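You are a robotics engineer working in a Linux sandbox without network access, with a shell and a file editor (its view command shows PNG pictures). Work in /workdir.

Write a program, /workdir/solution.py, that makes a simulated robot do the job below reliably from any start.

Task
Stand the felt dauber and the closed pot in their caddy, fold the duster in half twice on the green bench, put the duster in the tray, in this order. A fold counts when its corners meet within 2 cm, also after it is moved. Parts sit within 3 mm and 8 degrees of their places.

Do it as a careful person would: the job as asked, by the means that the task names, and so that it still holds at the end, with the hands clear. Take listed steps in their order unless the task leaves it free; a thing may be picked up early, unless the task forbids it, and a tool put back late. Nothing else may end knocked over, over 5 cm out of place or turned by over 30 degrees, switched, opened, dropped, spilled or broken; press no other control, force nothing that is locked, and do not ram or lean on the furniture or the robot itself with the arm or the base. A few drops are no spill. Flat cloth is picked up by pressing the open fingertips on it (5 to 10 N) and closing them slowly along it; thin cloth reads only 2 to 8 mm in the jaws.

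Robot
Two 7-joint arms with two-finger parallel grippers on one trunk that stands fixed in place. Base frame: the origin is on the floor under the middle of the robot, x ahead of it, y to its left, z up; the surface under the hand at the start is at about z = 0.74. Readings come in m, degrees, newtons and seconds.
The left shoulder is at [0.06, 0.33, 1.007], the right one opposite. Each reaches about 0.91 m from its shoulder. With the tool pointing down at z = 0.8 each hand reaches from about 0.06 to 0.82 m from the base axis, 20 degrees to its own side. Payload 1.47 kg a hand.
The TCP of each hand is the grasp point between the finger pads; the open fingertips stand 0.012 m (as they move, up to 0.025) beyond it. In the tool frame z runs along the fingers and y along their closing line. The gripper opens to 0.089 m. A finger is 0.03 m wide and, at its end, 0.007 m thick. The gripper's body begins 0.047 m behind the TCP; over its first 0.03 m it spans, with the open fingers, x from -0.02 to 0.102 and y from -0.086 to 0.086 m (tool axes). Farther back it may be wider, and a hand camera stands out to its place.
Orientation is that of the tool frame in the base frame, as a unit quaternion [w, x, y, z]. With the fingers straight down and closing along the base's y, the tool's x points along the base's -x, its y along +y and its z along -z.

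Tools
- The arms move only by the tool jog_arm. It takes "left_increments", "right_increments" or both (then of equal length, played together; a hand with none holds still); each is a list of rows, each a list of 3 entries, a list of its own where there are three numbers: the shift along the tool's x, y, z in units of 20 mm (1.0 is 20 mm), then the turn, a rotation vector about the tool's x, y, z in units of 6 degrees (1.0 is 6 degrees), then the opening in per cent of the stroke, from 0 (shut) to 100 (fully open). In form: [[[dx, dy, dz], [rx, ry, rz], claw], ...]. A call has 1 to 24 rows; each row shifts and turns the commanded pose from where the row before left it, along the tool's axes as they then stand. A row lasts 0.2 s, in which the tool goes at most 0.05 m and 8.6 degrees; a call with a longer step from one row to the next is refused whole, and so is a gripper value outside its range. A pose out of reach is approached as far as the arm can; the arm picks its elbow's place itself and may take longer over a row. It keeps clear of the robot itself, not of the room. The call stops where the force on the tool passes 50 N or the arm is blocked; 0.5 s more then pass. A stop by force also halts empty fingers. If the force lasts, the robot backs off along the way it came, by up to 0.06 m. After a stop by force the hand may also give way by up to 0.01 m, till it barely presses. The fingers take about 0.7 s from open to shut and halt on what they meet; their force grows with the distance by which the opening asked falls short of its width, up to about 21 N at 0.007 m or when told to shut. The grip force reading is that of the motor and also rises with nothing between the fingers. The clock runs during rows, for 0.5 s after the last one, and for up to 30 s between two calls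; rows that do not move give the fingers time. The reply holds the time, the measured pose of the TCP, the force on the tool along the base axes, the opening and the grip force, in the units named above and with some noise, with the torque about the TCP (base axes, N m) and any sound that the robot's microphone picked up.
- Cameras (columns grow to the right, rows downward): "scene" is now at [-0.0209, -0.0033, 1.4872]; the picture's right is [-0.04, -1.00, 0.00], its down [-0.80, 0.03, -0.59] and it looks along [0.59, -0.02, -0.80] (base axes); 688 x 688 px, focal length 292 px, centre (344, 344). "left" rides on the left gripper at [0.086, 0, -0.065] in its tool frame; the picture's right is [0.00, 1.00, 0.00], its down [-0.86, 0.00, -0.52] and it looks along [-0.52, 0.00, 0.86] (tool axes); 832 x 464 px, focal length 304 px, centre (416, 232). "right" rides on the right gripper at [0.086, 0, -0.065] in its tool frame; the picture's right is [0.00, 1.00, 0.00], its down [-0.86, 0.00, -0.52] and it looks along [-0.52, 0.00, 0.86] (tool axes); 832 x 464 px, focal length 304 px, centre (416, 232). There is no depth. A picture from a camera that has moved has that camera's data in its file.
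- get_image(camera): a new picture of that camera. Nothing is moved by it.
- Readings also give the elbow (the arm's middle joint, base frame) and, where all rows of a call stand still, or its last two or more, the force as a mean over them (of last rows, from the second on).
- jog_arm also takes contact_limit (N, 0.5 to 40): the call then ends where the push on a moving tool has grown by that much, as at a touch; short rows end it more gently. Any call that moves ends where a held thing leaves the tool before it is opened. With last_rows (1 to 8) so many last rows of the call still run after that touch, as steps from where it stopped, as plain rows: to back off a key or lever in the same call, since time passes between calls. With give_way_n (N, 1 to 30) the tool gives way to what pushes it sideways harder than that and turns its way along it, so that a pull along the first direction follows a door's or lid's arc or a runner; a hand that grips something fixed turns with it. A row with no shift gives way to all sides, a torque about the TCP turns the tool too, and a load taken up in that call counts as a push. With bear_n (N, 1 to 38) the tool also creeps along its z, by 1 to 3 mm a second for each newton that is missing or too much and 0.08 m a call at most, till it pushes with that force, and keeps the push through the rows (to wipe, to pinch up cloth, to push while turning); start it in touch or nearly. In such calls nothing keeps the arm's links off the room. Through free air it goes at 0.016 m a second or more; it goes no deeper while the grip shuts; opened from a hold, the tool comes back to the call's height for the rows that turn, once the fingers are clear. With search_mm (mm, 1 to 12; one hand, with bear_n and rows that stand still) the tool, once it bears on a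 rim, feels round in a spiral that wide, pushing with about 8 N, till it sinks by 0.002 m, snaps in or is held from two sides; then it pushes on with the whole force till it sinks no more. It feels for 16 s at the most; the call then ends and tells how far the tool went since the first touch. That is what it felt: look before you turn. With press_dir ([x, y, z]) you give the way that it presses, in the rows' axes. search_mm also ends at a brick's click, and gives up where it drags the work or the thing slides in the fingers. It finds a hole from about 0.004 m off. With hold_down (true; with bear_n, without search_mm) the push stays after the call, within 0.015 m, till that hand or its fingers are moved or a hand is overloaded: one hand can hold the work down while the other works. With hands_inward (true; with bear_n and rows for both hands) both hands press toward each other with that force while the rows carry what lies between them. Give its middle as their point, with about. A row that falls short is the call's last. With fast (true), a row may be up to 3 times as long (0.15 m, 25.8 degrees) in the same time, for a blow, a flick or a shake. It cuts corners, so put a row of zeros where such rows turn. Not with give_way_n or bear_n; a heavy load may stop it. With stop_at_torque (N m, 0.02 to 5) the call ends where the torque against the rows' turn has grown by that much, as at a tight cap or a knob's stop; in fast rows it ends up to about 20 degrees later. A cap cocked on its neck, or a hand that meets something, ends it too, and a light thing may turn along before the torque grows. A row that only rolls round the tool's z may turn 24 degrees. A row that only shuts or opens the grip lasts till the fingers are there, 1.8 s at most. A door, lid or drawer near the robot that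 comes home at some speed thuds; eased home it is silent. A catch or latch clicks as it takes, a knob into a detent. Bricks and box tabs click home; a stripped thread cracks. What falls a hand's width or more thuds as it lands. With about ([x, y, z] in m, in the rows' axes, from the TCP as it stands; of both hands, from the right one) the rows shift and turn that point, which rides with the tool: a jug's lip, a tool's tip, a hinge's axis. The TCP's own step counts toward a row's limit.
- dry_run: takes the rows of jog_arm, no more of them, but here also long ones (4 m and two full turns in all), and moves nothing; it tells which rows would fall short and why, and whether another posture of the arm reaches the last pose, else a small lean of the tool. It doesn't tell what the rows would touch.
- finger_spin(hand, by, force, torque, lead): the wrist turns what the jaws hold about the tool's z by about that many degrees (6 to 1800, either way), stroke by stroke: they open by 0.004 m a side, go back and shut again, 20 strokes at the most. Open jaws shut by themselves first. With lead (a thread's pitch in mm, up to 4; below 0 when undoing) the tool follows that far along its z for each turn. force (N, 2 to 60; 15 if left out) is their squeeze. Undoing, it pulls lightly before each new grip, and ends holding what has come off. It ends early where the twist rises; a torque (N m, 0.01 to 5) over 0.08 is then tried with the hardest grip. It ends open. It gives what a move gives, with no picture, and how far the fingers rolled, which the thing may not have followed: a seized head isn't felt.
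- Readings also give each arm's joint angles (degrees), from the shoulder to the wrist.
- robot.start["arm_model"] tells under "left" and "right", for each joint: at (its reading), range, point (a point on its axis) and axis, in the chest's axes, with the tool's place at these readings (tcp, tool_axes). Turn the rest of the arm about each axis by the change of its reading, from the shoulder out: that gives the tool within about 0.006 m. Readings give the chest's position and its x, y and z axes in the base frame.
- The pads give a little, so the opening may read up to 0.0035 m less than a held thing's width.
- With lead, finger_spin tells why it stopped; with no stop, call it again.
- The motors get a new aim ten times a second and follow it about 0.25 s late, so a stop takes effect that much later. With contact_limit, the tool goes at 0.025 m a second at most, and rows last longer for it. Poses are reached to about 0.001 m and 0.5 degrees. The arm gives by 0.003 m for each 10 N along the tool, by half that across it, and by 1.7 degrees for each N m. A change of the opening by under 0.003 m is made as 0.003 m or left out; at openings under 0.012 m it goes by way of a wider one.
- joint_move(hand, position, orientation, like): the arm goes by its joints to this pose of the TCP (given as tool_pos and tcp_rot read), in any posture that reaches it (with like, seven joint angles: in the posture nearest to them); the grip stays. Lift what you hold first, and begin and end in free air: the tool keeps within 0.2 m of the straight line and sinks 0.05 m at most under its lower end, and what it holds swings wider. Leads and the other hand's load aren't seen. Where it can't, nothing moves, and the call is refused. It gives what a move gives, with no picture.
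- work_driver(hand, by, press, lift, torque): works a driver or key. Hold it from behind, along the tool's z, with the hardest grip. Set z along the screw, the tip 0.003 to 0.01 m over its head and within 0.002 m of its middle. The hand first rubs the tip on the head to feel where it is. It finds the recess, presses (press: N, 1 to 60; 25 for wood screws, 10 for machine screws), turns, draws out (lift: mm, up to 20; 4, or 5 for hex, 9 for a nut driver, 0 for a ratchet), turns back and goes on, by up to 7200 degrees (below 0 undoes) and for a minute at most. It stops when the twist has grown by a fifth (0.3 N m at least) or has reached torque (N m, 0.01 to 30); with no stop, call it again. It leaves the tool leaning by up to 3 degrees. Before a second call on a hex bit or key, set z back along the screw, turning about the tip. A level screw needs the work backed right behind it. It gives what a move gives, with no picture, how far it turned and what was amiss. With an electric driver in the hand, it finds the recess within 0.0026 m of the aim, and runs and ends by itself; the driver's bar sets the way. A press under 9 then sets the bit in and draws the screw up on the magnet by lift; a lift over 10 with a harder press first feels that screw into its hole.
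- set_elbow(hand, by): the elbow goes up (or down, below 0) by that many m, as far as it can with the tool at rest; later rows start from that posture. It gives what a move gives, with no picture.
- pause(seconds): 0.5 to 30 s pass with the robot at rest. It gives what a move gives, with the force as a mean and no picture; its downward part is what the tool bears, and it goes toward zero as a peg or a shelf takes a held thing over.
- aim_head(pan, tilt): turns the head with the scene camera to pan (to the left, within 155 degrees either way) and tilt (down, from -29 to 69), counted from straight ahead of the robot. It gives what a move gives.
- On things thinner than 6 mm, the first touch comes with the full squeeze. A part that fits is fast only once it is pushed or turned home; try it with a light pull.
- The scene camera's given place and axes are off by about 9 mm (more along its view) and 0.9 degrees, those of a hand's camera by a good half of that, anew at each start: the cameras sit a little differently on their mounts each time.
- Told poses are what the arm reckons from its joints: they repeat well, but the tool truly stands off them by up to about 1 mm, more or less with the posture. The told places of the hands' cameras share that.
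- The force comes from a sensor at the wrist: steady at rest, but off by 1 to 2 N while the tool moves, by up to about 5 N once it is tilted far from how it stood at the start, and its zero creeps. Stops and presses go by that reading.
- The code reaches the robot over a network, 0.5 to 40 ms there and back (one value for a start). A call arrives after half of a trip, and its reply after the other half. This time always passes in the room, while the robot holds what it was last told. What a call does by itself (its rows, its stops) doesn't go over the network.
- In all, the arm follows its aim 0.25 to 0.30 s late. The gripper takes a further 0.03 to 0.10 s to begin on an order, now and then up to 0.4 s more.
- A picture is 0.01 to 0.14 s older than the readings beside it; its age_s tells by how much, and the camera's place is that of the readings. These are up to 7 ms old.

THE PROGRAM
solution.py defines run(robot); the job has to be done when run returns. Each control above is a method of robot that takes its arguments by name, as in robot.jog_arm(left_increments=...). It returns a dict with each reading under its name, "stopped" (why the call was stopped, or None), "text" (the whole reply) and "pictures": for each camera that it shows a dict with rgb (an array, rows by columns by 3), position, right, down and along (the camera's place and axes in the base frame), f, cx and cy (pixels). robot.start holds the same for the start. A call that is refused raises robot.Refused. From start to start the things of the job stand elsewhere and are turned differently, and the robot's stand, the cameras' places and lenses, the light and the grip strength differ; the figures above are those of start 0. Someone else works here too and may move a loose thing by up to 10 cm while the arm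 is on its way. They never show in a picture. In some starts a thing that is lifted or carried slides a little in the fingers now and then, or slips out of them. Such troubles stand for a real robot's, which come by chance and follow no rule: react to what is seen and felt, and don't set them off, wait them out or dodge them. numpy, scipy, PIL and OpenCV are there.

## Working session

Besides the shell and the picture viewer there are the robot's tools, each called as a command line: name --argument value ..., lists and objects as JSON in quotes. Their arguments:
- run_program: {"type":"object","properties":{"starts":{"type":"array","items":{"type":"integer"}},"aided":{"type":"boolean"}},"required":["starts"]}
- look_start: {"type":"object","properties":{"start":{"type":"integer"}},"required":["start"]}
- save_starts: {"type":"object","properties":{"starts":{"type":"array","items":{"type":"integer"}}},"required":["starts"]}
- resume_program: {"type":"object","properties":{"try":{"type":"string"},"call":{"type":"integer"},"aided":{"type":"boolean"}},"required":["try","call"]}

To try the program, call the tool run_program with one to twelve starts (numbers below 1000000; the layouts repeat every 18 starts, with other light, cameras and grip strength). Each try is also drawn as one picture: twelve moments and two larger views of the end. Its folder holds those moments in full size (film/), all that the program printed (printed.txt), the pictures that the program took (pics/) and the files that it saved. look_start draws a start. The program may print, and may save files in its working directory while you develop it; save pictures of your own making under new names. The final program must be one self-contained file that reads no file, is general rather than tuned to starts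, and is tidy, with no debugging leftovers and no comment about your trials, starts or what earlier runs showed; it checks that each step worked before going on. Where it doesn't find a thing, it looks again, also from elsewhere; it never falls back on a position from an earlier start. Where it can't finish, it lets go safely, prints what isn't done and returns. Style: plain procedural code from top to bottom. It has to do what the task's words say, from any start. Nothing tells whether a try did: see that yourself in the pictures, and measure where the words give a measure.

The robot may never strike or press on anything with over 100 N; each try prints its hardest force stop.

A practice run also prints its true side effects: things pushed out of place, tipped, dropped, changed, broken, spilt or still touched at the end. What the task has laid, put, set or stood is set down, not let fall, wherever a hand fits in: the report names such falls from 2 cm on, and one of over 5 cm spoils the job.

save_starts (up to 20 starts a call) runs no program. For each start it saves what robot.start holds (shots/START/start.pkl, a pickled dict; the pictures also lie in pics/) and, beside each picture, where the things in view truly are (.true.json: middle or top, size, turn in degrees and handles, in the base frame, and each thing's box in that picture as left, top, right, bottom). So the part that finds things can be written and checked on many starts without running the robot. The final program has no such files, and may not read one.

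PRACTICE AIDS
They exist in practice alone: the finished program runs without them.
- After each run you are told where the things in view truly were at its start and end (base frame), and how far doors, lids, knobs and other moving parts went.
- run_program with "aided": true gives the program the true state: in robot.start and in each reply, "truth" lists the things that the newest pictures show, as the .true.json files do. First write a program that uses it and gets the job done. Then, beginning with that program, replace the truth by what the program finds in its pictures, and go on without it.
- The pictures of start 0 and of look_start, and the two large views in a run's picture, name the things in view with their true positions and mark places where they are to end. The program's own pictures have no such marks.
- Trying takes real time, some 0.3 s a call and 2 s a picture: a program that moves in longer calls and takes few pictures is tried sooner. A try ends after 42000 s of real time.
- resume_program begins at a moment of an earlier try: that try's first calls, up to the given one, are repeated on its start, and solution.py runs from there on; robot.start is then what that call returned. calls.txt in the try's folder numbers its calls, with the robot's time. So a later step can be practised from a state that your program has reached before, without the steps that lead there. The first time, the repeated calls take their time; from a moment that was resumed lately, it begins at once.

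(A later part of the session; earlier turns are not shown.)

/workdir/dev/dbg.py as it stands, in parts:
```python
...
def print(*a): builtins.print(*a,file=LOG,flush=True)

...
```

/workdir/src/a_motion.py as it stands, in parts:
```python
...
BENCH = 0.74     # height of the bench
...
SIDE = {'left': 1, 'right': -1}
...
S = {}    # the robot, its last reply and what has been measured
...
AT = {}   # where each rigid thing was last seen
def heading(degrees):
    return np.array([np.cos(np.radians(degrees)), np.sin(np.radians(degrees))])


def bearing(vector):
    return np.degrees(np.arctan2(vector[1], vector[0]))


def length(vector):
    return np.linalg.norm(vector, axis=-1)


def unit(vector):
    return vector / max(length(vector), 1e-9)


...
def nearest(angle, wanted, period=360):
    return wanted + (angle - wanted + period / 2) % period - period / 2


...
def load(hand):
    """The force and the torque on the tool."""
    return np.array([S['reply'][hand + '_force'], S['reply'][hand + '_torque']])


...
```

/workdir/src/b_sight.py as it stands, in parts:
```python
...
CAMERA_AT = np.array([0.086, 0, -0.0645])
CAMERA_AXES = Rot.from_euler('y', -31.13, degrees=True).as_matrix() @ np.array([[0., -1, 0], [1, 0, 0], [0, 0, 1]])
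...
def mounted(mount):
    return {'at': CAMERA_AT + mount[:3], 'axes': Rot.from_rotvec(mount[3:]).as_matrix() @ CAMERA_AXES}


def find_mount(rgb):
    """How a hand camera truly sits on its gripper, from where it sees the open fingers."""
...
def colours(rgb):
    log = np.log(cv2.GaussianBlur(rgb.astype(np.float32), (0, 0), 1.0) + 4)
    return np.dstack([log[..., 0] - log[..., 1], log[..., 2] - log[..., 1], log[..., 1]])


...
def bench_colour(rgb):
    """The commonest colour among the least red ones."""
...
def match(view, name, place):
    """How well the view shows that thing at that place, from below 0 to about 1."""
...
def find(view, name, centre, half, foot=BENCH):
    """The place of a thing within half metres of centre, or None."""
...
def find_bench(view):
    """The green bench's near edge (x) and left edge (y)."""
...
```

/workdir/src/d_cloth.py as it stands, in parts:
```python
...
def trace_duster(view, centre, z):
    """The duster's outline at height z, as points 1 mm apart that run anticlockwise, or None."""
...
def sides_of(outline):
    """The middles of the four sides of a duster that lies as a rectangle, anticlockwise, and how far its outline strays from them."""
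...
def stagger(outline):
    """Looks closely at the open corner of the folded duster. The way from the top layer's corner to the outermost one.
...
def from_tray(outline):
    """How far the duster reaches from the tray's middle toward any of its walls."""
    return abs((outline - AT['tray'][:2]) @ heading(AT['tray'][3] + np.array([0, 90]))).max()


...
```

View /workdir/dev/v.jpg

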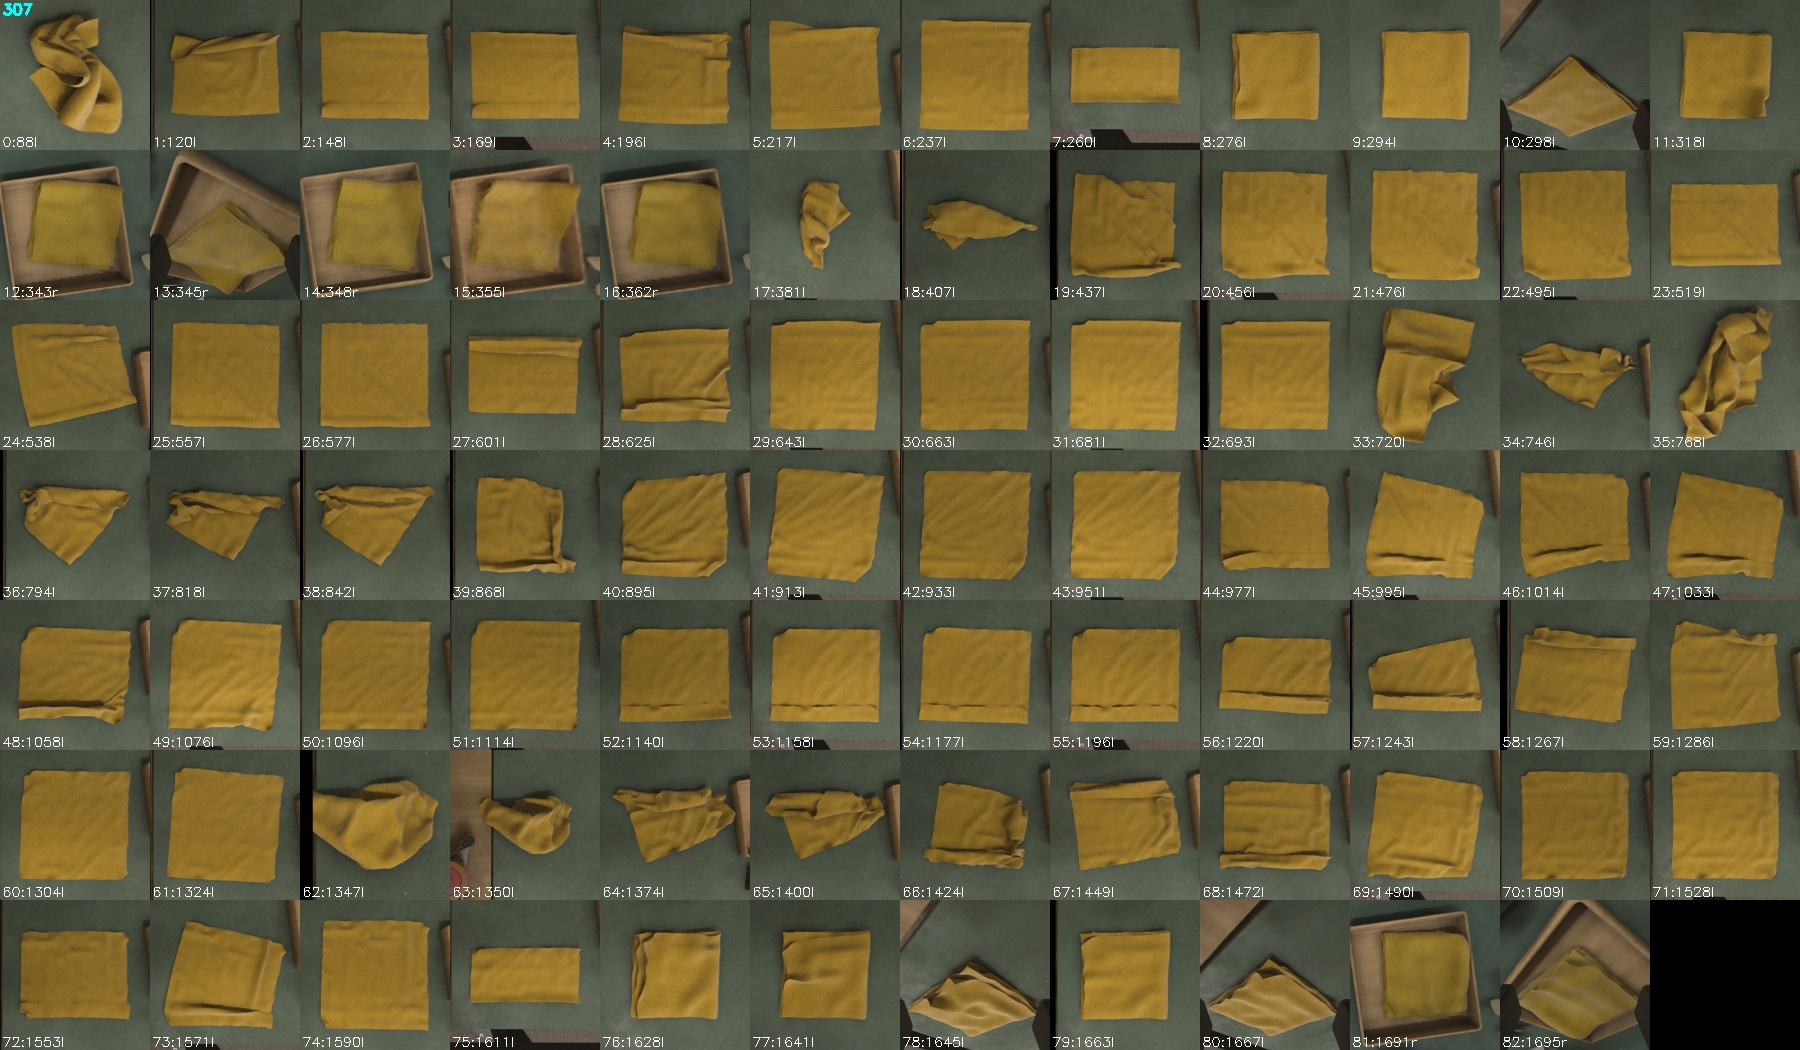

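```bash
cd /workdir/dev; python3 uv.py 183 150 313; cp v.jpg v2.jpg; python3 uv.py 183 150 308 312 316
```

```text
(no output)
```

View /workdir/dev/v2.jpg

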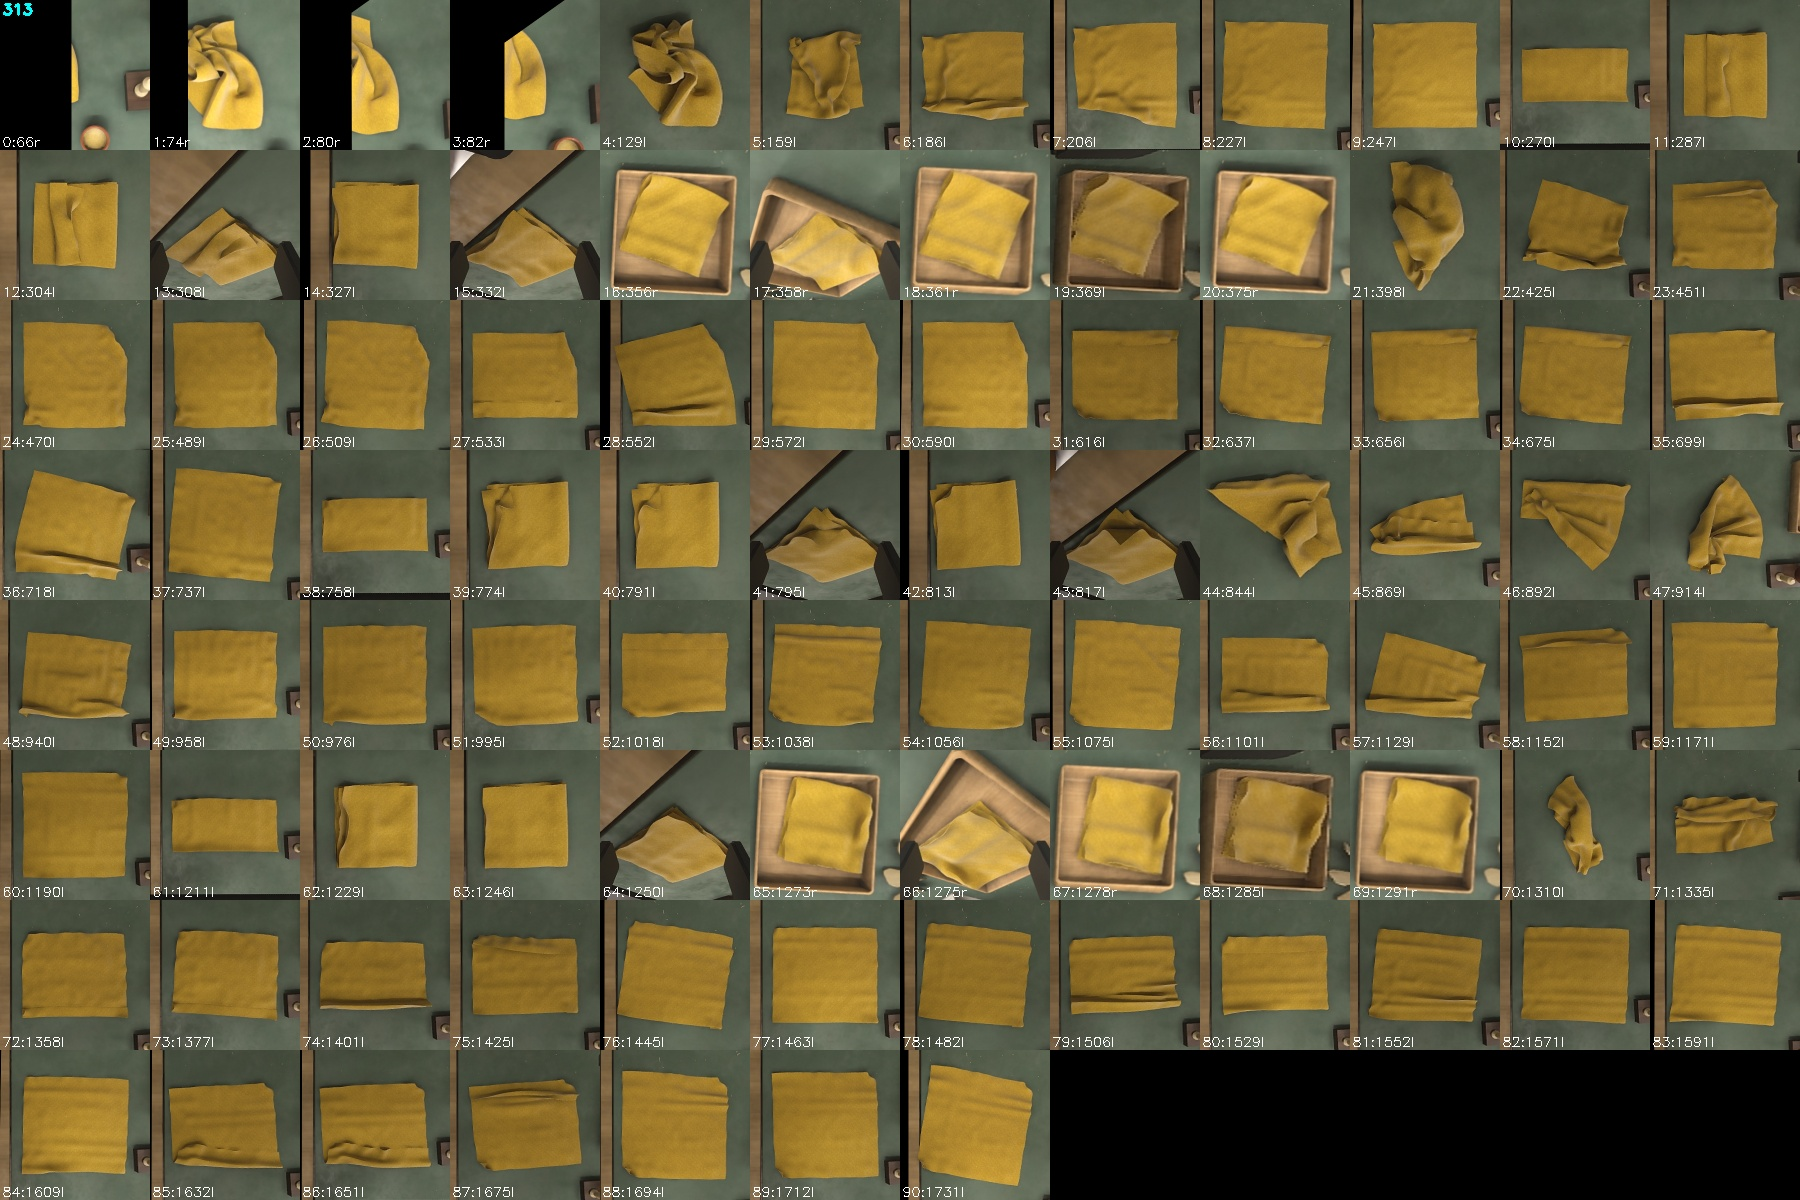

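View /workdir/dev/v.jpg

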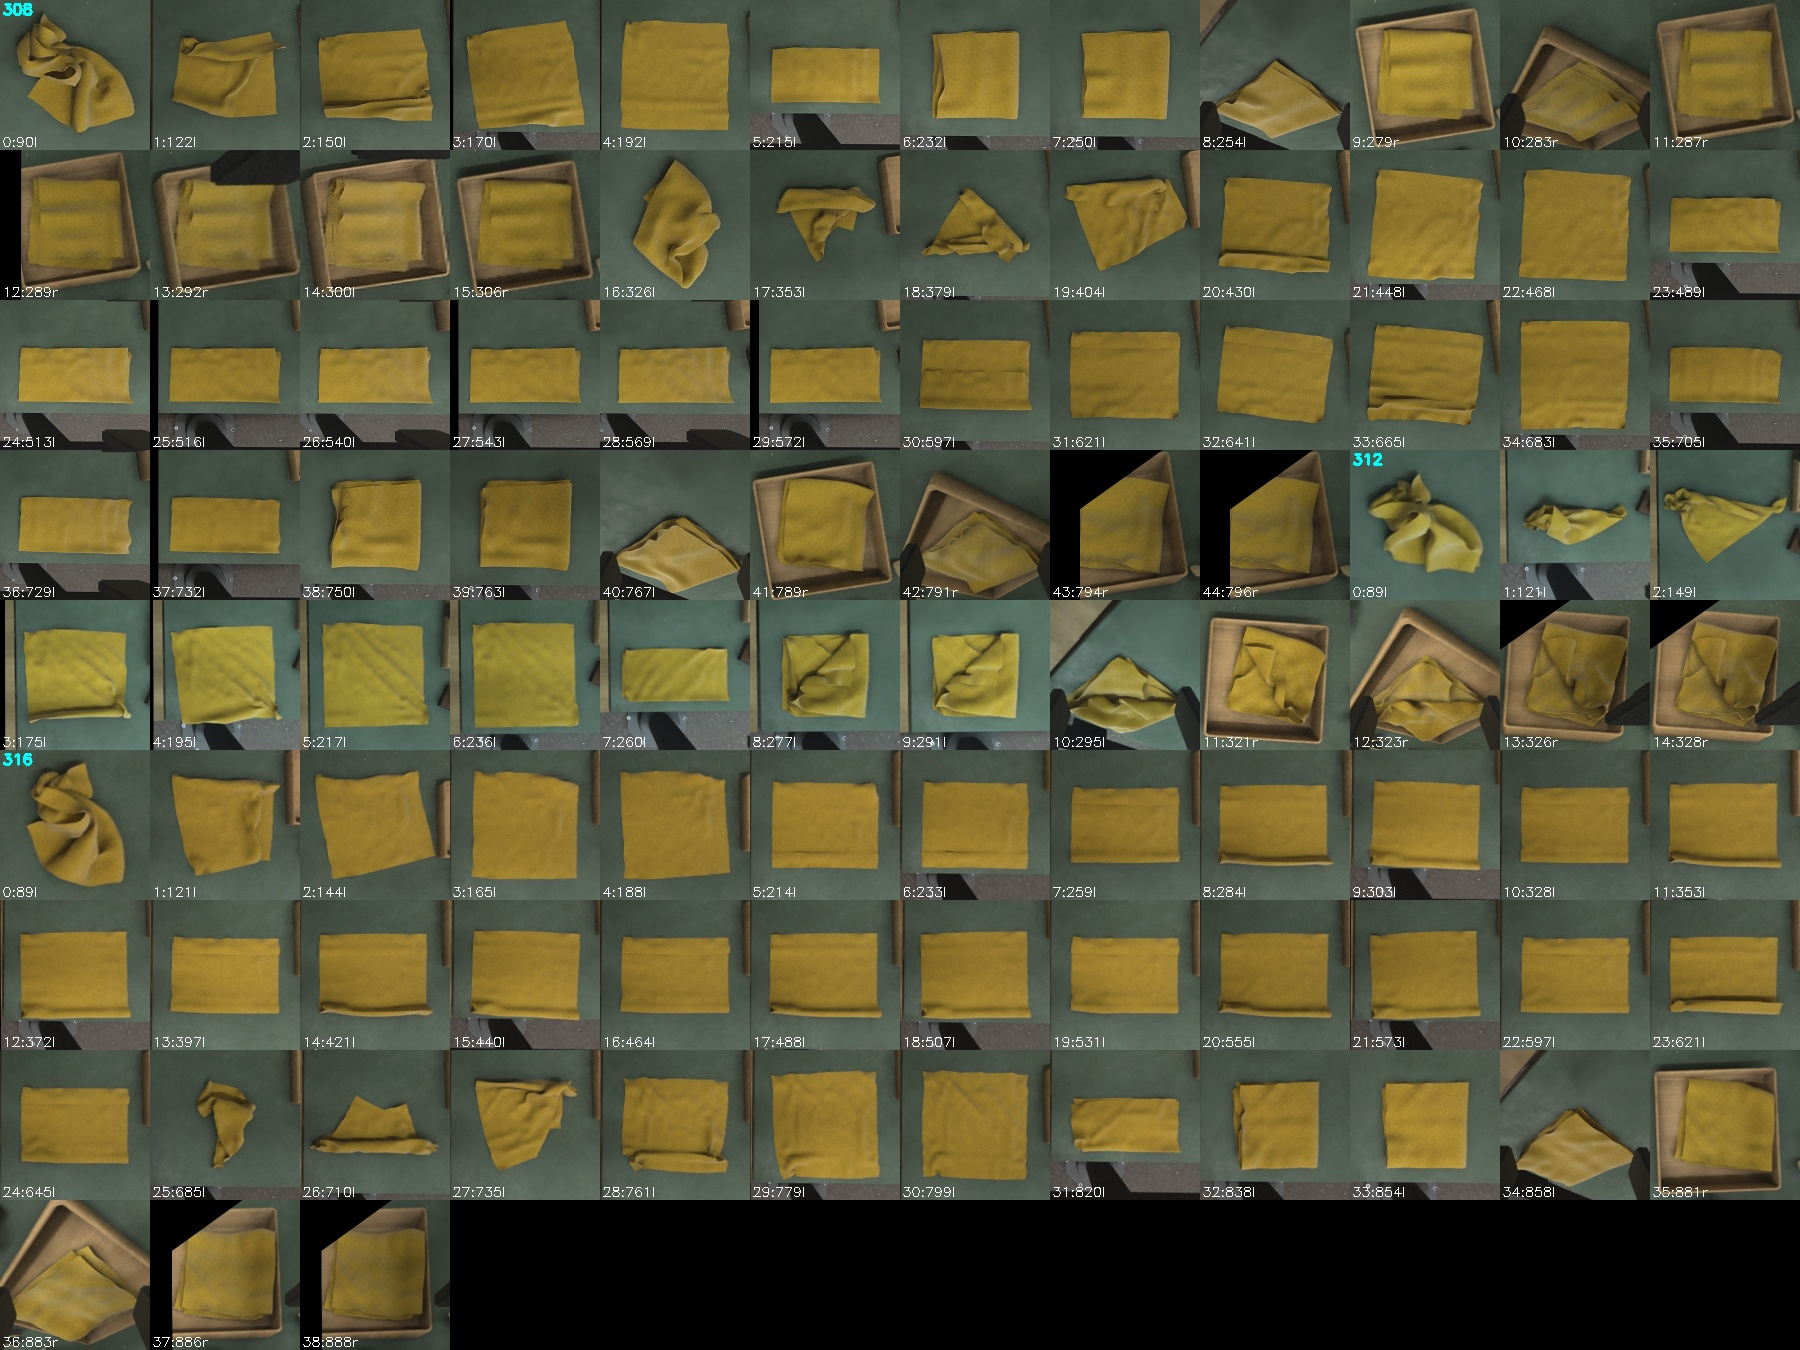

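```bash
cd /workdir/dev; cat > off.py <<'EOF'
# offline replay helpers for unaided tries
import sys,glob,json,cv2,numpy as np
src=''.join(open(f).read() for f in sorted(glob.glob('/workdir/src/[a-e]_*.py'))); exec(src)
def files(d): return sorted([f for f in glob.glob(d+'/pics/*.png') if 'scene' not in f],key=lambda f:int(f.split('/')[-1].split('_')[0]))
def num(f): return int(f.split('/')[-1].split('_')[0])
def setup(d):
    for h in SIDE:
        rgb=cv2.imread(d+'/pics/000_%s.png'%h)[...,::-1]; S[h+' mount'],S[h+' green']=find_mount(rgb),bench_colour(rgb)
    f=[f for f in files(d) if num(f)>0][0]; S['corner']=find_bench(vw(f))
def vw(f):
    j=json.load(open(f[:-4]+'.json')); h=f.split('_')[-1][:-4]; rgb=cv2.imread(f)[...,::-1]
    tool=np.array([j['right'],j['down'],j['along']]).T@CAMERA_AXES.T; c=mounted(S[h+' mount']); p=np.array(j['position'])-tool@CAMERA_AT
    return {'at':p+tool@c['at'],'axes':tool@c['axes'],'colour':colours(rgb)-S[h+' green'],'rgb':rgb,'tcp':p}
def pic(d,n): return glob.glob(d+'/pics/%03d_*.png'%n)[0]
EOF
python3 uv.py 183 150 306 309 317; cp v.jpg v2.jpg
cat > t1.py <<'EOF'
from off import *
T=[]
for st,a,b in ((307,343,345),(313,356,358),(313,1273,1275),(308,279,283),(308,789,791),(316,881,883)):
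    d='/workdir/runs/183_start%d'%st
    im=cv2.imread(pic(d,b))[170:380,266:566]; T.append(cv2.resize(cv2.convertScaleAbs(im,alpha=1.0 if st==313 else 1.5),None,fx=2,fy=2,interpolation=cv2.INTER_CUBIC))
cv2.imwrite('v.jpg',np.vstack([np.hstack(T[:3]),np.hstack(T[3:])]))
EOF
python3 t1.py
```

```text
(no output)
```

View /workdir/dev/v.jpg

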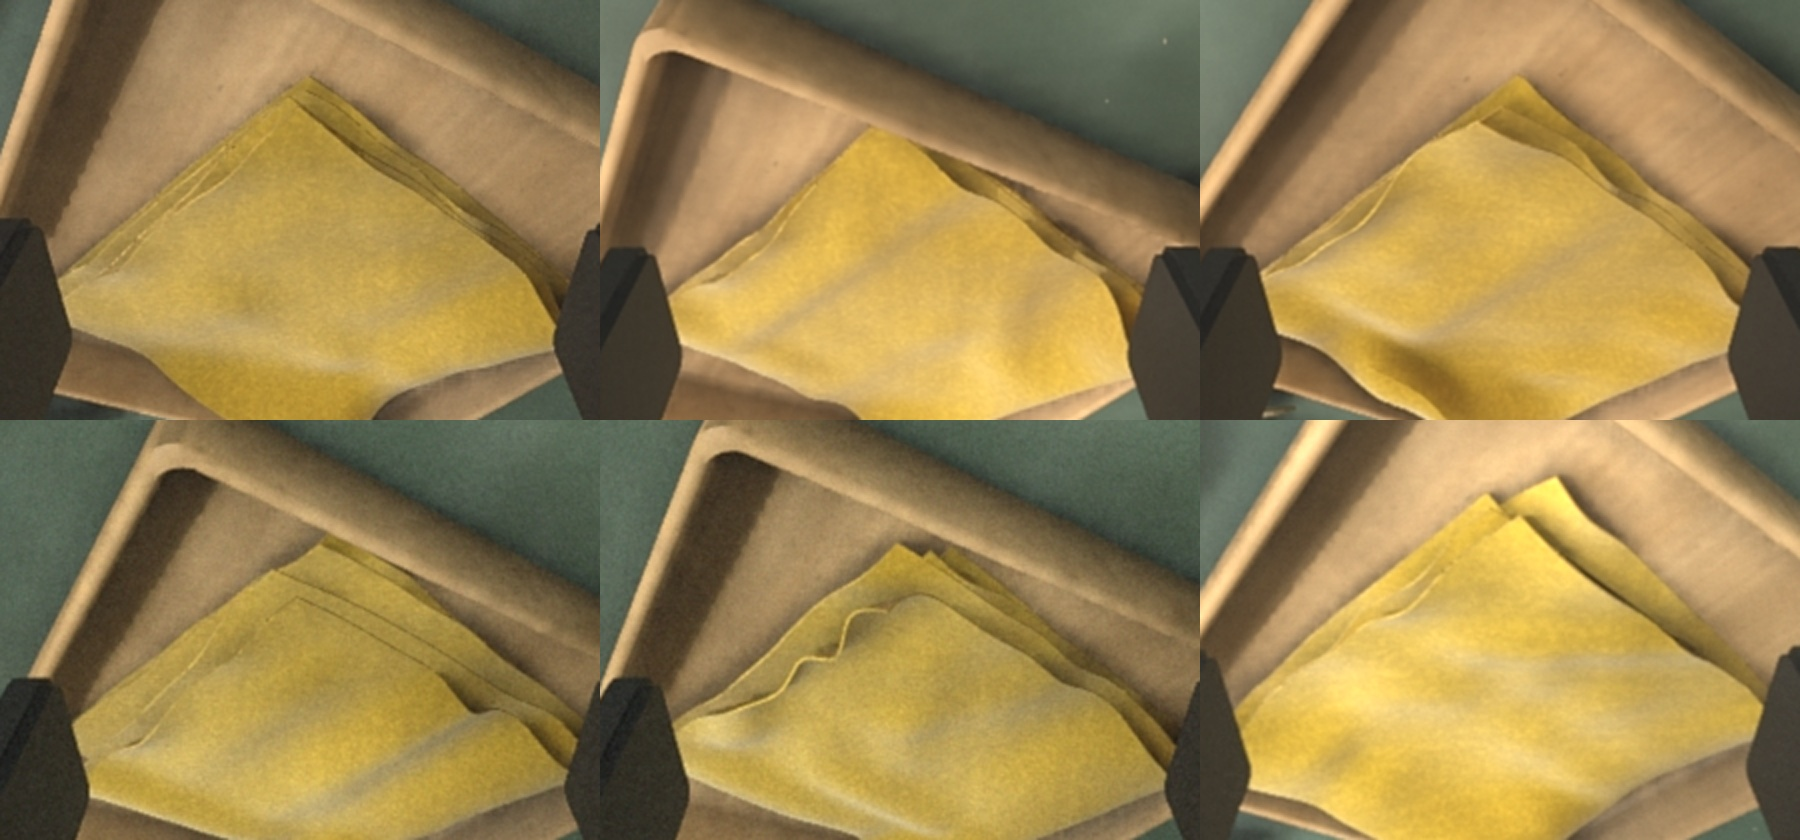

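View /workdir/dev/v2.jpg

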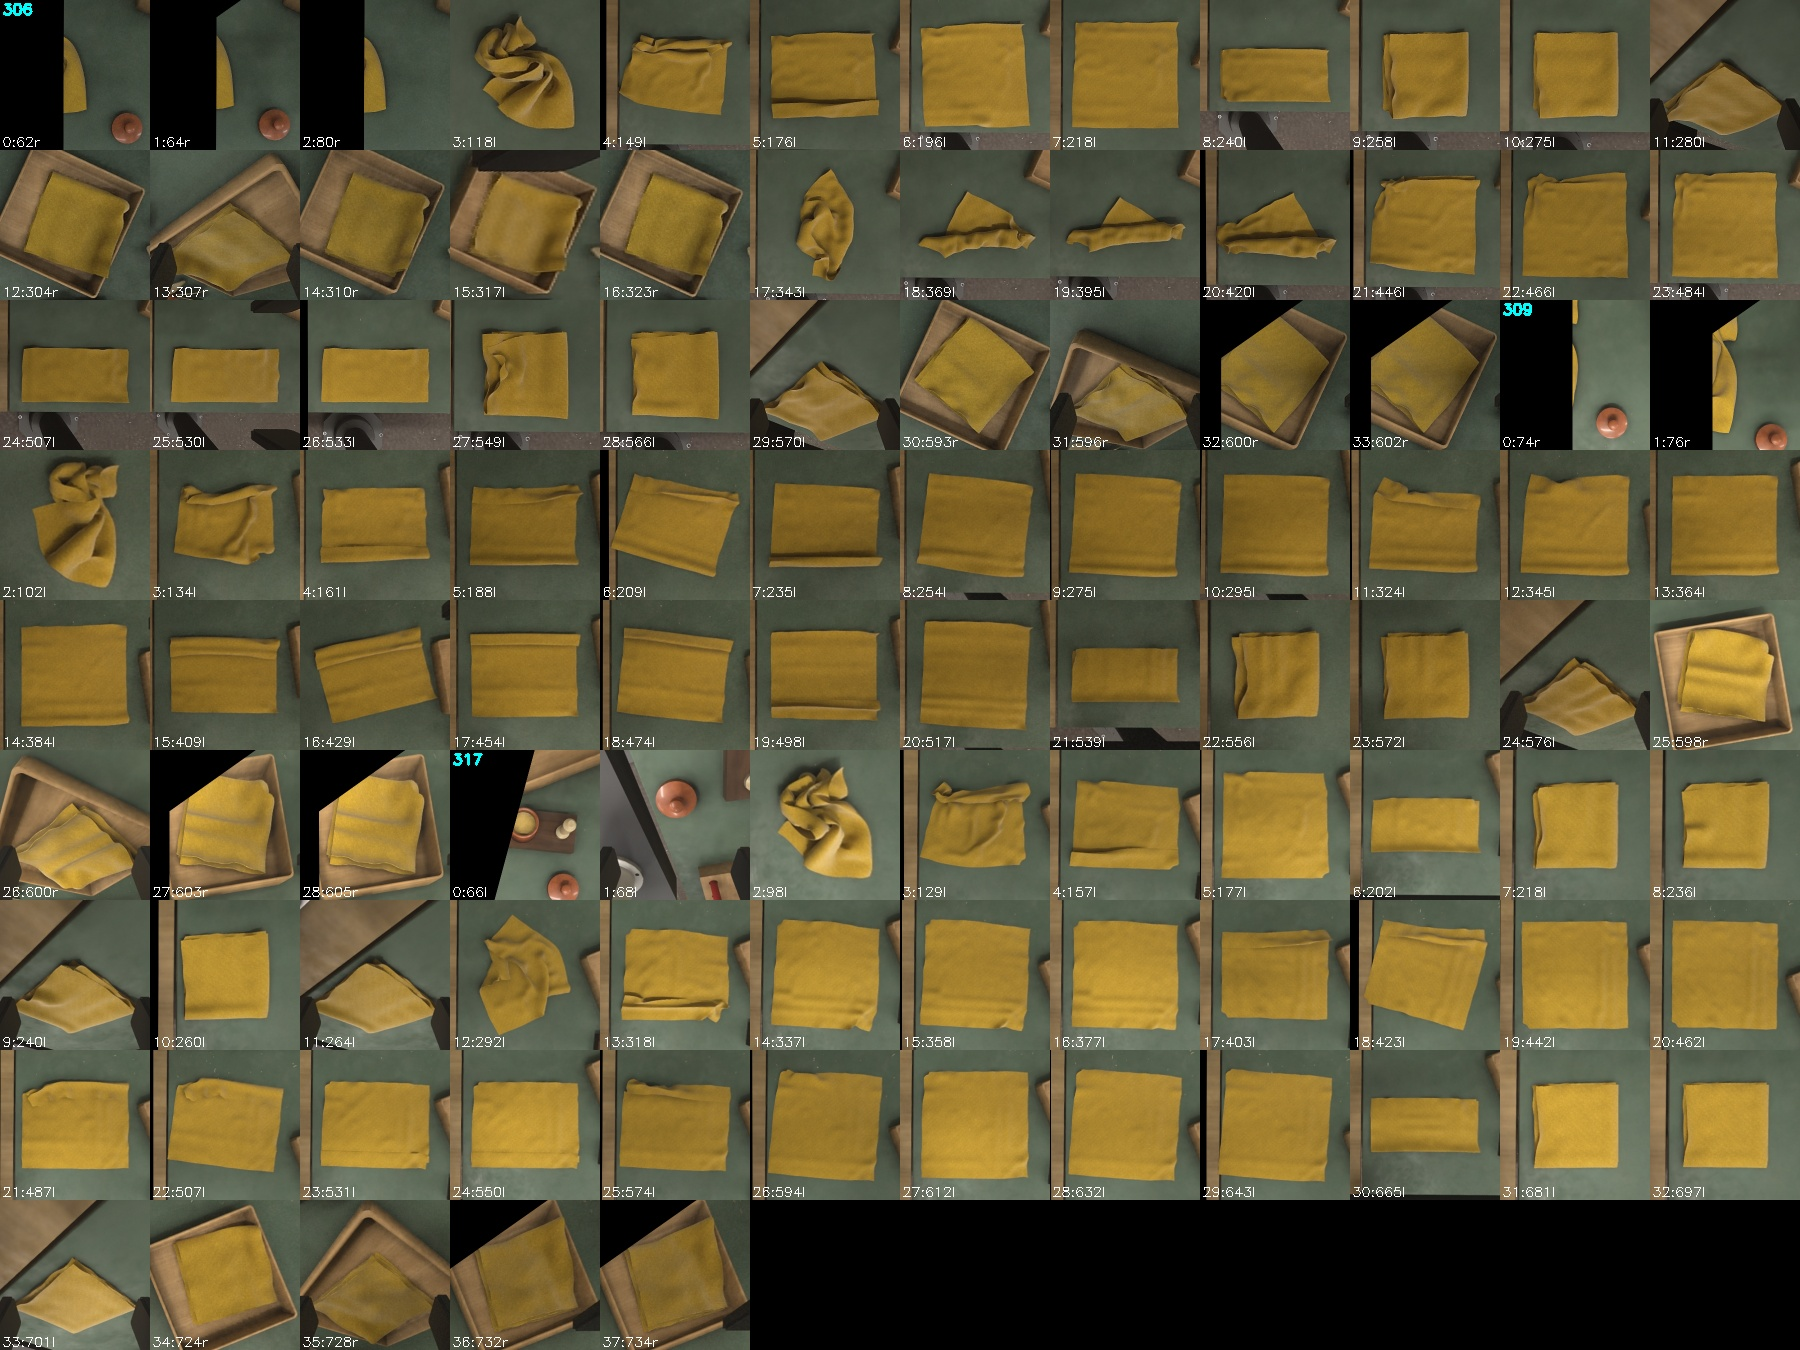

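```bash
cd /workdir/dev; sed -n '60,110p' ../src/z_dev.py | cut -c1-260; grep -c STAG ../runs/1[6-8]*/log.txt 2>/dev/null | awk -F: '{split($1,a,"/"); split(a[3],b,"_"); n[b[1]]+=$2} END {for (k in n) printf "%s:%s ", k, n[k]}'; grep -h -i stag ../runs/182_start305/log.txt | head -3
```

```text
import pickle
DBG = []; DATA = []
def tile(im, tag):
    cv2.putText(im, str(tag), (4, 16), 0, 0.5, (255, 255, 255), 1)
    DBG.append(im)
    r = DBG + [np.zeros_like(im)] * (-len(DBG) % 6)
    cv2.imwrite('dbg.jpg', np.vstack([np.hstack(r[k:k + 6]) for k in range(0, len(r), 6)]))
def _trace(r, view, centre, z):
    if r is None: return log(' trace None')
    c = (r.min(0) + r.max(0)) / 2; half = 0.2 if np.ptp(r, axis=0).max() > 0.22 else 0.125; cell = half / 150
    im = np.ascontiguousarray(chart(view, S['pic']['rgb'], c, half, z, cell)[0][:300, :300][::-1, ::-1, ::-1])
    px = lambda p: tuple(int(round(v)) for v in (299 - (p[:2] - c + half) / cell)[::-1])
    t = TRUE.get('duster')
    for k, q in enumerate(np.array(t['own_corners']) if t else []):
        cv2.circle(im, px(q), 2, (255, 0, 0), 1); cv2.putText(im, str(k), px(q), 0, 0.45, (255, 60, 60), 1)
    S.setdefault('in vain', []); S.setdefault('hem', np.zeros(2)); e = best_edge(r)
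    if e: cv2.line(im, px(r[e[0][0]]), px(r[e[1][0]]), (0, 0, 255), 1)
    m, stray = sides_of(r)
    txt = 'A%.2f %.0fx%.0f s%.0f' % (area(r) / EDGE ** 2, *(1000 * np.sort(length(m[:2] - m[2:]))), 1000 * stray)
    S['k'] = len(DATA); tile(im, 't%.0f ' % S['reply']['time'] + txt); log('T', txt, gaps() if area(r) < 0.06 and stray < 0.04 else '')
    DATA.append(dict(view={k: view[k] for k in ('at', 'axes')}, rgb=S['pic']['rgb'], outline=r, truth=t, time=S['reply']['time'], green={h: S[h + ' green'] for h in SIDE}, AT=dict(AT), corner=S['corner'], AIM=dict(AIM), S={k: v for k, v in S.items() if k not i
    pickle.dump(DATA, open('data.pkl', 'wb'))
hook('trace_duster', _trace)
def state(): return ' | '.join('%s w%.1f' % (mm(pos(h)), width(h) * 1000) for h in SIDE)
hook('pinch_edge', lambda r, h, *a: log('EDGE%.0f' % (1000 * a[2]), '%.1f>%.1f' % (1000 * S.get('wlog', 0), 1000 * width(h))))
hook('pinch', lambda r, hands, *a: log(' pinch', r, [round(1000 * width(h), 1) for h in hands]))
for _n in ('lift_pair', 'hover_pair', 'straddle', 'abandon', 'drape'):
    hook(_n, lambda r, *a, _n=_n, **k: r or log(' ' + _n, r, state()))
def mark(tag): log('   ', tag, gaps().split('top')[-1])
hook('stretch', lambda r: log('  span', r and round(r * 1000), [round(width(h) * 1000, 1) for h in SIDE]))
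for _n in ('spread', 'tug', 'shake_out', 'fold_sheet', 'fold_strip', 'pat', 'iron', 'centre_up', 'draw_in', 'lay_in_tray', 'do_job'):
    hook(_n, lambda r, *a, _n=_n, **k: log(_n.upper(), '' if r is None else r, gaps().split(' top')[0] if _n in ('comb',) else k.get('over') and 'OVER' or ''))
CL = []
def _stag(r, o):
    log('STAG %.0f' % (1000 * length(r)), mm([-r @ -left_of(S['crease']), -r @ S['crease']]), gaps().split(' top')[0])
    hand = 'left' if AIM['left'][2] < AIM['right'][2] else 'right'
    CL.append(dict(hand=hand, view=S['lastview'], rgb=S['pic']['rgb'], outline=o, truth=TRUE.get('duster'), crease=S['crease'], green={h: S[h + ' green'] for h in SIDE}, AT=dict(AT), old=r, time=S['reply']['time']))
    pickle.dump(CL, open('close.pkl', 'wb'))
hook('stagger', _stag)
hook('look', lambda r, h: S.update(lastview={k: r[k] for k in ('at', 'axes')}))
hook('mark_out', lambda r: log('patch', mm(S['patch']), mm(S['corner'])))
_run = run
def run(robot):
    try: _run(Spy(robot))
    except Exception: log(traceback.format_exc()); raise
hook('pinch_layers', lambda r, hands, f: log('HELD' if r else 'UNDO', *['%.1f' % (1000 * width(h)) for h in hands]))
hook('gather', lambda r, hands, f: log(' gather', *['%s%.1f' % (h[0], 1000 * width(h)) for h in hands]))
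160:10 161:0 162:15 163:10 164:0 165:0 166:0 167:0 168:0 169:0 170:2 171:12 172:3 173:0 174:0 175:1 176:1 177:0 178:1 179:1 180:1 181:16 182:20 t414 STAG 7 (-4 6) gap 8
t464 STAG 28 (28 -4) gap 30
```

```bash
cd /workdir/dev; ls ../runs/*/close.pkl | cut -d/ -f3 | cut -d_ -f1 | uniq -c | tr '\n' ' '; cat > ds.py <<'EOF'
from off import *
import pickle,re
D=[]
for f in sorted(glob.glob('/workdir/runs/*/close.pkl')):
    for k,c in enumerate(pickle.load(open(f,'rb'))):
        if c['truth'] is None: continue
        D.append(dict(name=f.split('/')[-2].replace('_start',':')+'.%d'%k,view=c['view'],rgb=c['rgb'],green=c['green'][c['hand']],outline=c['outline'],crease=c['crease'],tray=c['AT']['tray'],C=np.array(c['truth']['own_corners'])))
END={306:[[0.681,-0.144,0.751],[0.699,-0.145,0.746],[0.7,-0.146,0.753],[0.687,-0.137,0.749]],307:[[0.51,-0.2,0.75],[0.518,-0.217,0.766],[0.508,-0.204,0.752],[0.525,-0.212,0.747]],308:[[0.596,-0.146,0.765],[0.606,-0.13,0.746],[0.601,-0.133,0.749],[0.592,-0.138,0.747]],309:[[0.552,-0.012,0.746],[0.545,-0.018,0.758],[0.536,-0.015,0.75],[0.552,-0.009,0.754]],310:[[0.648,-0.149,0.748],[0.652,-0.142,0.746],[0.652,-0.146,0.746],[0.644,-0.146,0.746]],311:[[0.652,-0.174,0.751],[0.65,-0.168,0.748],[0.651,-0.169,0.749],[0.644,-0.171,0.748]],312:[[0.655,-0.107,0.746],[0.75,-0.225,0.751],[0.653,-0.113,0.755],[0.665,-0.109,0.746]],314:[[0.676,-0.247,0.746],[0.675,-0.247,0.748],[0.678,-0.253,0.749],[0.677,-0.252,0.752]],315:[[0.707,-0.068,0.75],[0.705,-0.063,0.746],[0.703,-0.065,0.746],[0.7,-0.065,0.746]],316:[[0.596,-0.167,0.751],[0.587,-0.184,0.748],[0.591,-0.187,0.749],[0.596,-0.181,0.754]],317:[[0.468,-0.133,0.75],[0.46,-0.135,0.748],[0.464,-0.13,0.747],[0.461,-0.127,0.746]]}
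TR={306:(.69,-.236,-115),307:(.581,-.246,-82),308:(.649,-.207,-81),309:(.589,-.086,-80),310:(.699,-.223,-75),311:(.707,-.244,-70),312:(.704,-.176,-94),313:(.563,-.161,-93),314:(.739,-.306,-83),315:(.726,-.149,-101),316:(.647,-.24,-88),317:(.54,-.164,-68)}
for st in TR:
    d='/workdir/runs/183_start%d'%st; setup(d); AT.clear(); AT['tray']=np.r_[TR[st][:2],0.74,TR[st][2]]; F=files(d); got=[]
    for a,b in zip(F,F[1:]):
        j=json.load(open(b[:-4]+'.json'))
        if num(b)<150 or j['position'][2]>0.915: continue
        va,vb=vw(a),vw(b); intray=length(vb['tcp'][:2]-AT['tray'][:2])<0.16
        o=trace_duster(va,vb['tcp'][:2],BENCH+(0.01 if intray else 0.002)); inw=unit(o.mean(0)-vb['tcp'][:2])
        got.append(dict(name='183:%d.%d'%(st,num(b)),view={k:vb[k] for k in('at','axes')},rgb=vb['rgb'],green=S[b.split('_')[-1][:-4]+' green'],outline=o,crease=heading(bearing(inw)+45),tray=AT['tray'].copy(),C=None,prev=dict(at=va['at'],axes=va['axes'],rgb=va['rgb'])))
    if st in END: got[-1]['C']=np.array(END[st])
    D+=got
pickle.dump(D,open('ds.pkl','wb')); print(len(D))
EOF
python3 ds.py; cat > ev.py <<'EOF'
import off; from off import *
import pickle
D=pickle.load(open('ds.pkl','rb'))
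def gap(C): return None if C is None else 1000*length(C[:,None]-C).max()
def load_case(c):
    S['crease']=c['crease']; AT['tray']=c['tray']; v=dict(c['view'],colour=colours(c['rgb'])-c['green'],rgb=c['rgb'])
    off.look=lambda h: v; off.park=lambda h:0; off.hover=lambda *a:0; off.nearer_hand=lambda s:'left'; return v
if __name__=='__main__':
    out=[]
    for i,c in enumerate(D):
        load_case(c); e=1000*length(stagger(c['outline'])); g=gap(c['C'])
        out.append((g if g else -1,i,e,from_tray(c['outline'])<0.15,c['name']))
    print(' '.join('%d%s:%.0f/%.0f'%(i,'T'*int(t),g,e) for g,i,e,t,n in sorted(out) if g>0))
    print(' '.join('%d%s(%s):%.0f'%(i,'T'*int(t),n[4:],e) for g,i,e,t,n in sorted(out) if g<0))
EOF
python3 ev.py
```

```text
     10 101      10 118       1 127       1 130      10 131       1 135       1 136      10 137       5 147       3 149       9 152       5 160       7 162       6 163       1 170       8 171       1 172       1 175       1 176       1 178       1 179       1 180       9 181       9 182 287
119T:5/8 17:5/4 143T:5/2 212T:6/5 190:7/7 102T:7/8 7T:7/5 188:8/9 238:8/4 95T:8/4 101T:8/9 218T:8/6 278T:8/6 222:8/5 247:8/7 100T:9/8 280T:9/6 236:9/8 5T:9/7 265T:9/15 267T:9/5 74:9/4 226T:9/9 2:9/7 117T:10/4 225:10/5 246:10/7 237T:10/15 30:10/8 183:10/10 158:10/5 216:10/7 286T:10/12 106T:10/5 153:10/5 99:10/12 96:11/12 110:11/7 56:11/8 217:11/6 243:11/9 155T:11/9 21:12/8 224T:12/6 6:12/5 148T:12/8 156:12/12 89:12/36 203:12/69 71:12/12 68T:12/13 53T:12/14 8:13/6 239T:13/8 139T:13/12 214:13/50 147:13/4 59:13/15 181:13/10 84T:13/11 83:14/12 58T:14/11 184:14/6 223:14/6 39:14/12 82T:14/13 57T:14/11 202:14/15 55T:15/11 151:15/5 77T:15/13 51:15/12 79:15/13 187T:16/10 94:16/9 162:16/12 76T:16/16 193:16/28 229:16/12 91:16/17 142:16/17 67T:16/18 144:16/11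 66T:16/16 88:16/14 154:17/13 138T:17/18 11:17/13 109T:17/9 22T:17/16 23T:17/15 73T:17/14 263T:18/13 81T:18/18 118:18/9 105:18/5 64T:18/18 145T:18/12 146:18/19 52T:18/39 46T:19/15 65T:19/18 252T:19/12 116:19/12 198:19/11 90:20/14 12T:20/102 175T:20/11 228T:20/31 31T:20/29 20T:20/16 132:20/28 43T:20/16 157T:20/19 38T:21/6 196:21/56 282T:21/15 166:21/21 136T:21/21 245:21/20 75T:21/19 107:21/17 37T:21/7 126:21/5 170:21/24 227:21/6 159T:22/21 241:22/24 70:22/21 211T:22/29 220:22/26 137T:22/23 131:22/22 191:23/16 206T:23/22 19T:23/17 4T:23/20 215:23/6 72T:23/20 174:23/17 180:23/18 219:23/29 230T:23/24 111:23/20 3T:23/22 207T:23/20 240:23/26 61:23/22 78:24/23 169:24/25 120:24/7 177:24/18 62T:24/23 35T:24/23 103:24/3 33T:24/24 45:24/19 189T:24/18 42T:25/21 34T:25/24 63T:25/24 257T:25/25 140:25/19 123T:25/21 231:25/41 32T:25/25 161:25/27 178:25/19 112:25/18 179:25/14 185T:25/26 205T:25/26 209T:26/20 121T:26/19 122T:26/21 124T:26/19 130:26/25 41T:26/24 125T:26/20 60T:26/22 195:26/18 69:26/25 16T:27/29 261T:27/15 192T:27/37 108:27/17 234:27/15 127:28/17 160:28/30 128:28/25 173:28/19 135T:28/28 15T:28/30 134:28/3 171:28/6 36:29/7 54:29/8 232:29/25 172:29/16 167:29/26 80T:29/30 149:29/28 18T:29/23 199T:30/25 248T:30/28 87:30/28 213:30/15 176:31/26 210T:31/30 14T:31/35 182T:31/29 86T:32/12 235T:32/28 49:32/32 221T:32/19 24:33/34 40T:33/29 93T:33/6 26T:33/28 129:34/33 204:34/18 27T:34/30 44:34/2 113:34/33 25T:34/32 28T:34/31 168:36/38 244T:36/30 115:36/41 141T:36/36 208T:37/30 97T:37/26 133:37/39 13T:37/66 98T:38/19 197T:38/26 150T:39/38 200:41/33 163T:42/38 233T:42/45 242T:43/43 1T:44/8 92:45/4 164T:46/45 50T:50/7 47:50/44 0:50/9 152T:50/6 85:51/2 186:52/43 165T:52/49 104:53/32 10:62/60 201T:63/21 114:64/57 48T:67/15 194T:77/15 29:84/44 269T:152/11 9:154/33
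249(306.280):7 250T(306.307):8 251(306.570):12 253(307.298):7 254T(307.345):10 255(307.1645):29 256(307.1667):26 258(308.254):9 259T(308.283):23 260(308.767):15 262(309.576):12 264(310.364):3 266(311.275):6 268(312.295):16 270(313.308):28 271(313.332):14 272T(313.358):18 273(313.795):53 274(313.817):49 275(313.1250):13 276T(313.1275):18 277(314.259):10 279(315.281):6 281(316.858):14 283(317.240):25 284(317.264):19 285(317.701):3
```

```bash
cd /workdir/dev; cat > t2.py <<'EOF'
from ev import *
for i,c in enumerate(D):
    if 'prev' in c:
        load_case(c)
        if from_tray(c['outline'])>0.15: continue
        v=dict(c['prev'],colour=colours(c['prev']['rgb'])-c['green']); f0=from_tray(c['outline'])
        t=find(v,'tray',c['tray'],0.05)
        if t is not None: AT['tray']=t
        m,s=sides_of(c['outline'])
        print(c['name'],None if t is None else (np.round((t-c['tray'])[:2]*1000),round(nearest(t[3]-c['tray'][3],0,90)),round(match(v,'tray',t),2),round(match(v,'tray',c['tray']),2)),'from %.0f %.0f'%(f0*1000,from_tray(c['outline'])*1000),np.sort(length(m[:2]-m[2:])*1000).round(),round(s*1000))
EOF
python3 t2.py; grep -n -A12 '^3[34][0-9]' ../runs/183_start307/calls.txt | sed -n '1,3p'; sed -n '296,312p' ../runs/183_start307/calls.txt | cut -c1-100
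```

```text
183:306.307 (array([2., 1.]), 0, np.float32(0.9), np.float32(0.87)) from 122 123 [154. 162.] 11
183:306.596 (array([2., 1.]), 0, np.float32(0.93), np.float32(0.86)) from 107 109 [158. 159.] 8
183:307.345 (array([-3.,  3.]), 0, np.float32(0.9), np.float32(0.53)) from 118 122 [156. 161.] 9
183:307.1695 (array([-3.,  3.]), 0, np.float32(0.94), np.float32(0.51)) from 112 116 [156. 159.] 11
183:308.283 (array([ 3., -0.]), 0, np.float32(0.92), np.float32(0.71)) from 107 106 [157. 167.] 18
183:308.791 (array([ 3., -1.]), 0, np.float32(0.95), np.float32(0.64)) from 116 114 [158. 161.] 13
183:309.600 (array([-2.,  4.]), 0, np.float32(0.92), np.float32(0.56)) from 101 105 [155. 160.] 14
183:310.391 (array([2., 1.]), 0, np.float32(0.92), np.float32(0.78)) from 111 112 [157. 157.] 16
183:311.301 (array([1., 1.]), 0, np.float32(0.95), np.float32(0.93)) from 110 110 [156. 156.] 13
183:312.323 (array([-3.,  3.]), 0, np.float32(0.93), np.float32(0.47)) from 114 117 [157. 160.] 10
183:313.358 (array([-0.,  1.]), 0, np.float32(0.95), np.float32(0.93)) from 110 111 [158. 161.] 9
183:313.1275 (array([-0.,  1.]), 0, np.float32(0.94), np.float32(0.92)) from 109 110 [157. 159.] 11
183:314.289 (array([ 2., -1.]), 0, np.float32(0.95), np.float32(0.87)) from 112 111 [155. 161.] 8
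183:315.308 (array([-2.,  0.]), -1, np.float32(0.95), np.float32(0.84)) from 116 115 [157. 161.] 8
183:316.883 (array([0., 3.]), 0, np.float32(0.94), np.float32(0.71)) from 113 115 [157. 175.] 15
183:317.728 (array([ 0., -1.]), 0, np.float32(0.94), np.float32(0.9)) from 117 116 [157. 163.] 9
330:330 590.3 s jog_arm
331:331 591.2 s jog_arm
332:332 594.0 s joint_move
296 534.1 s joint_move
297 535.4 s jog_arm
298 535.4 s get_image
299 538.0 s jog_arm
300 538.0 s get_image
301 540.0 s jog_arm
302 542.2 s jog_arm
303 542.2 s get_image
304 543.1 s jog_arm
305 544.7 s joint_move
306 545.6 s jog_arm
307 546.6 s jog_arm
308 549.3 s joint_move
309 551.0 s jog_arm
310 551.0 s get_image
311 553.1 s joint_move
312 554.1 s jog_arm
```

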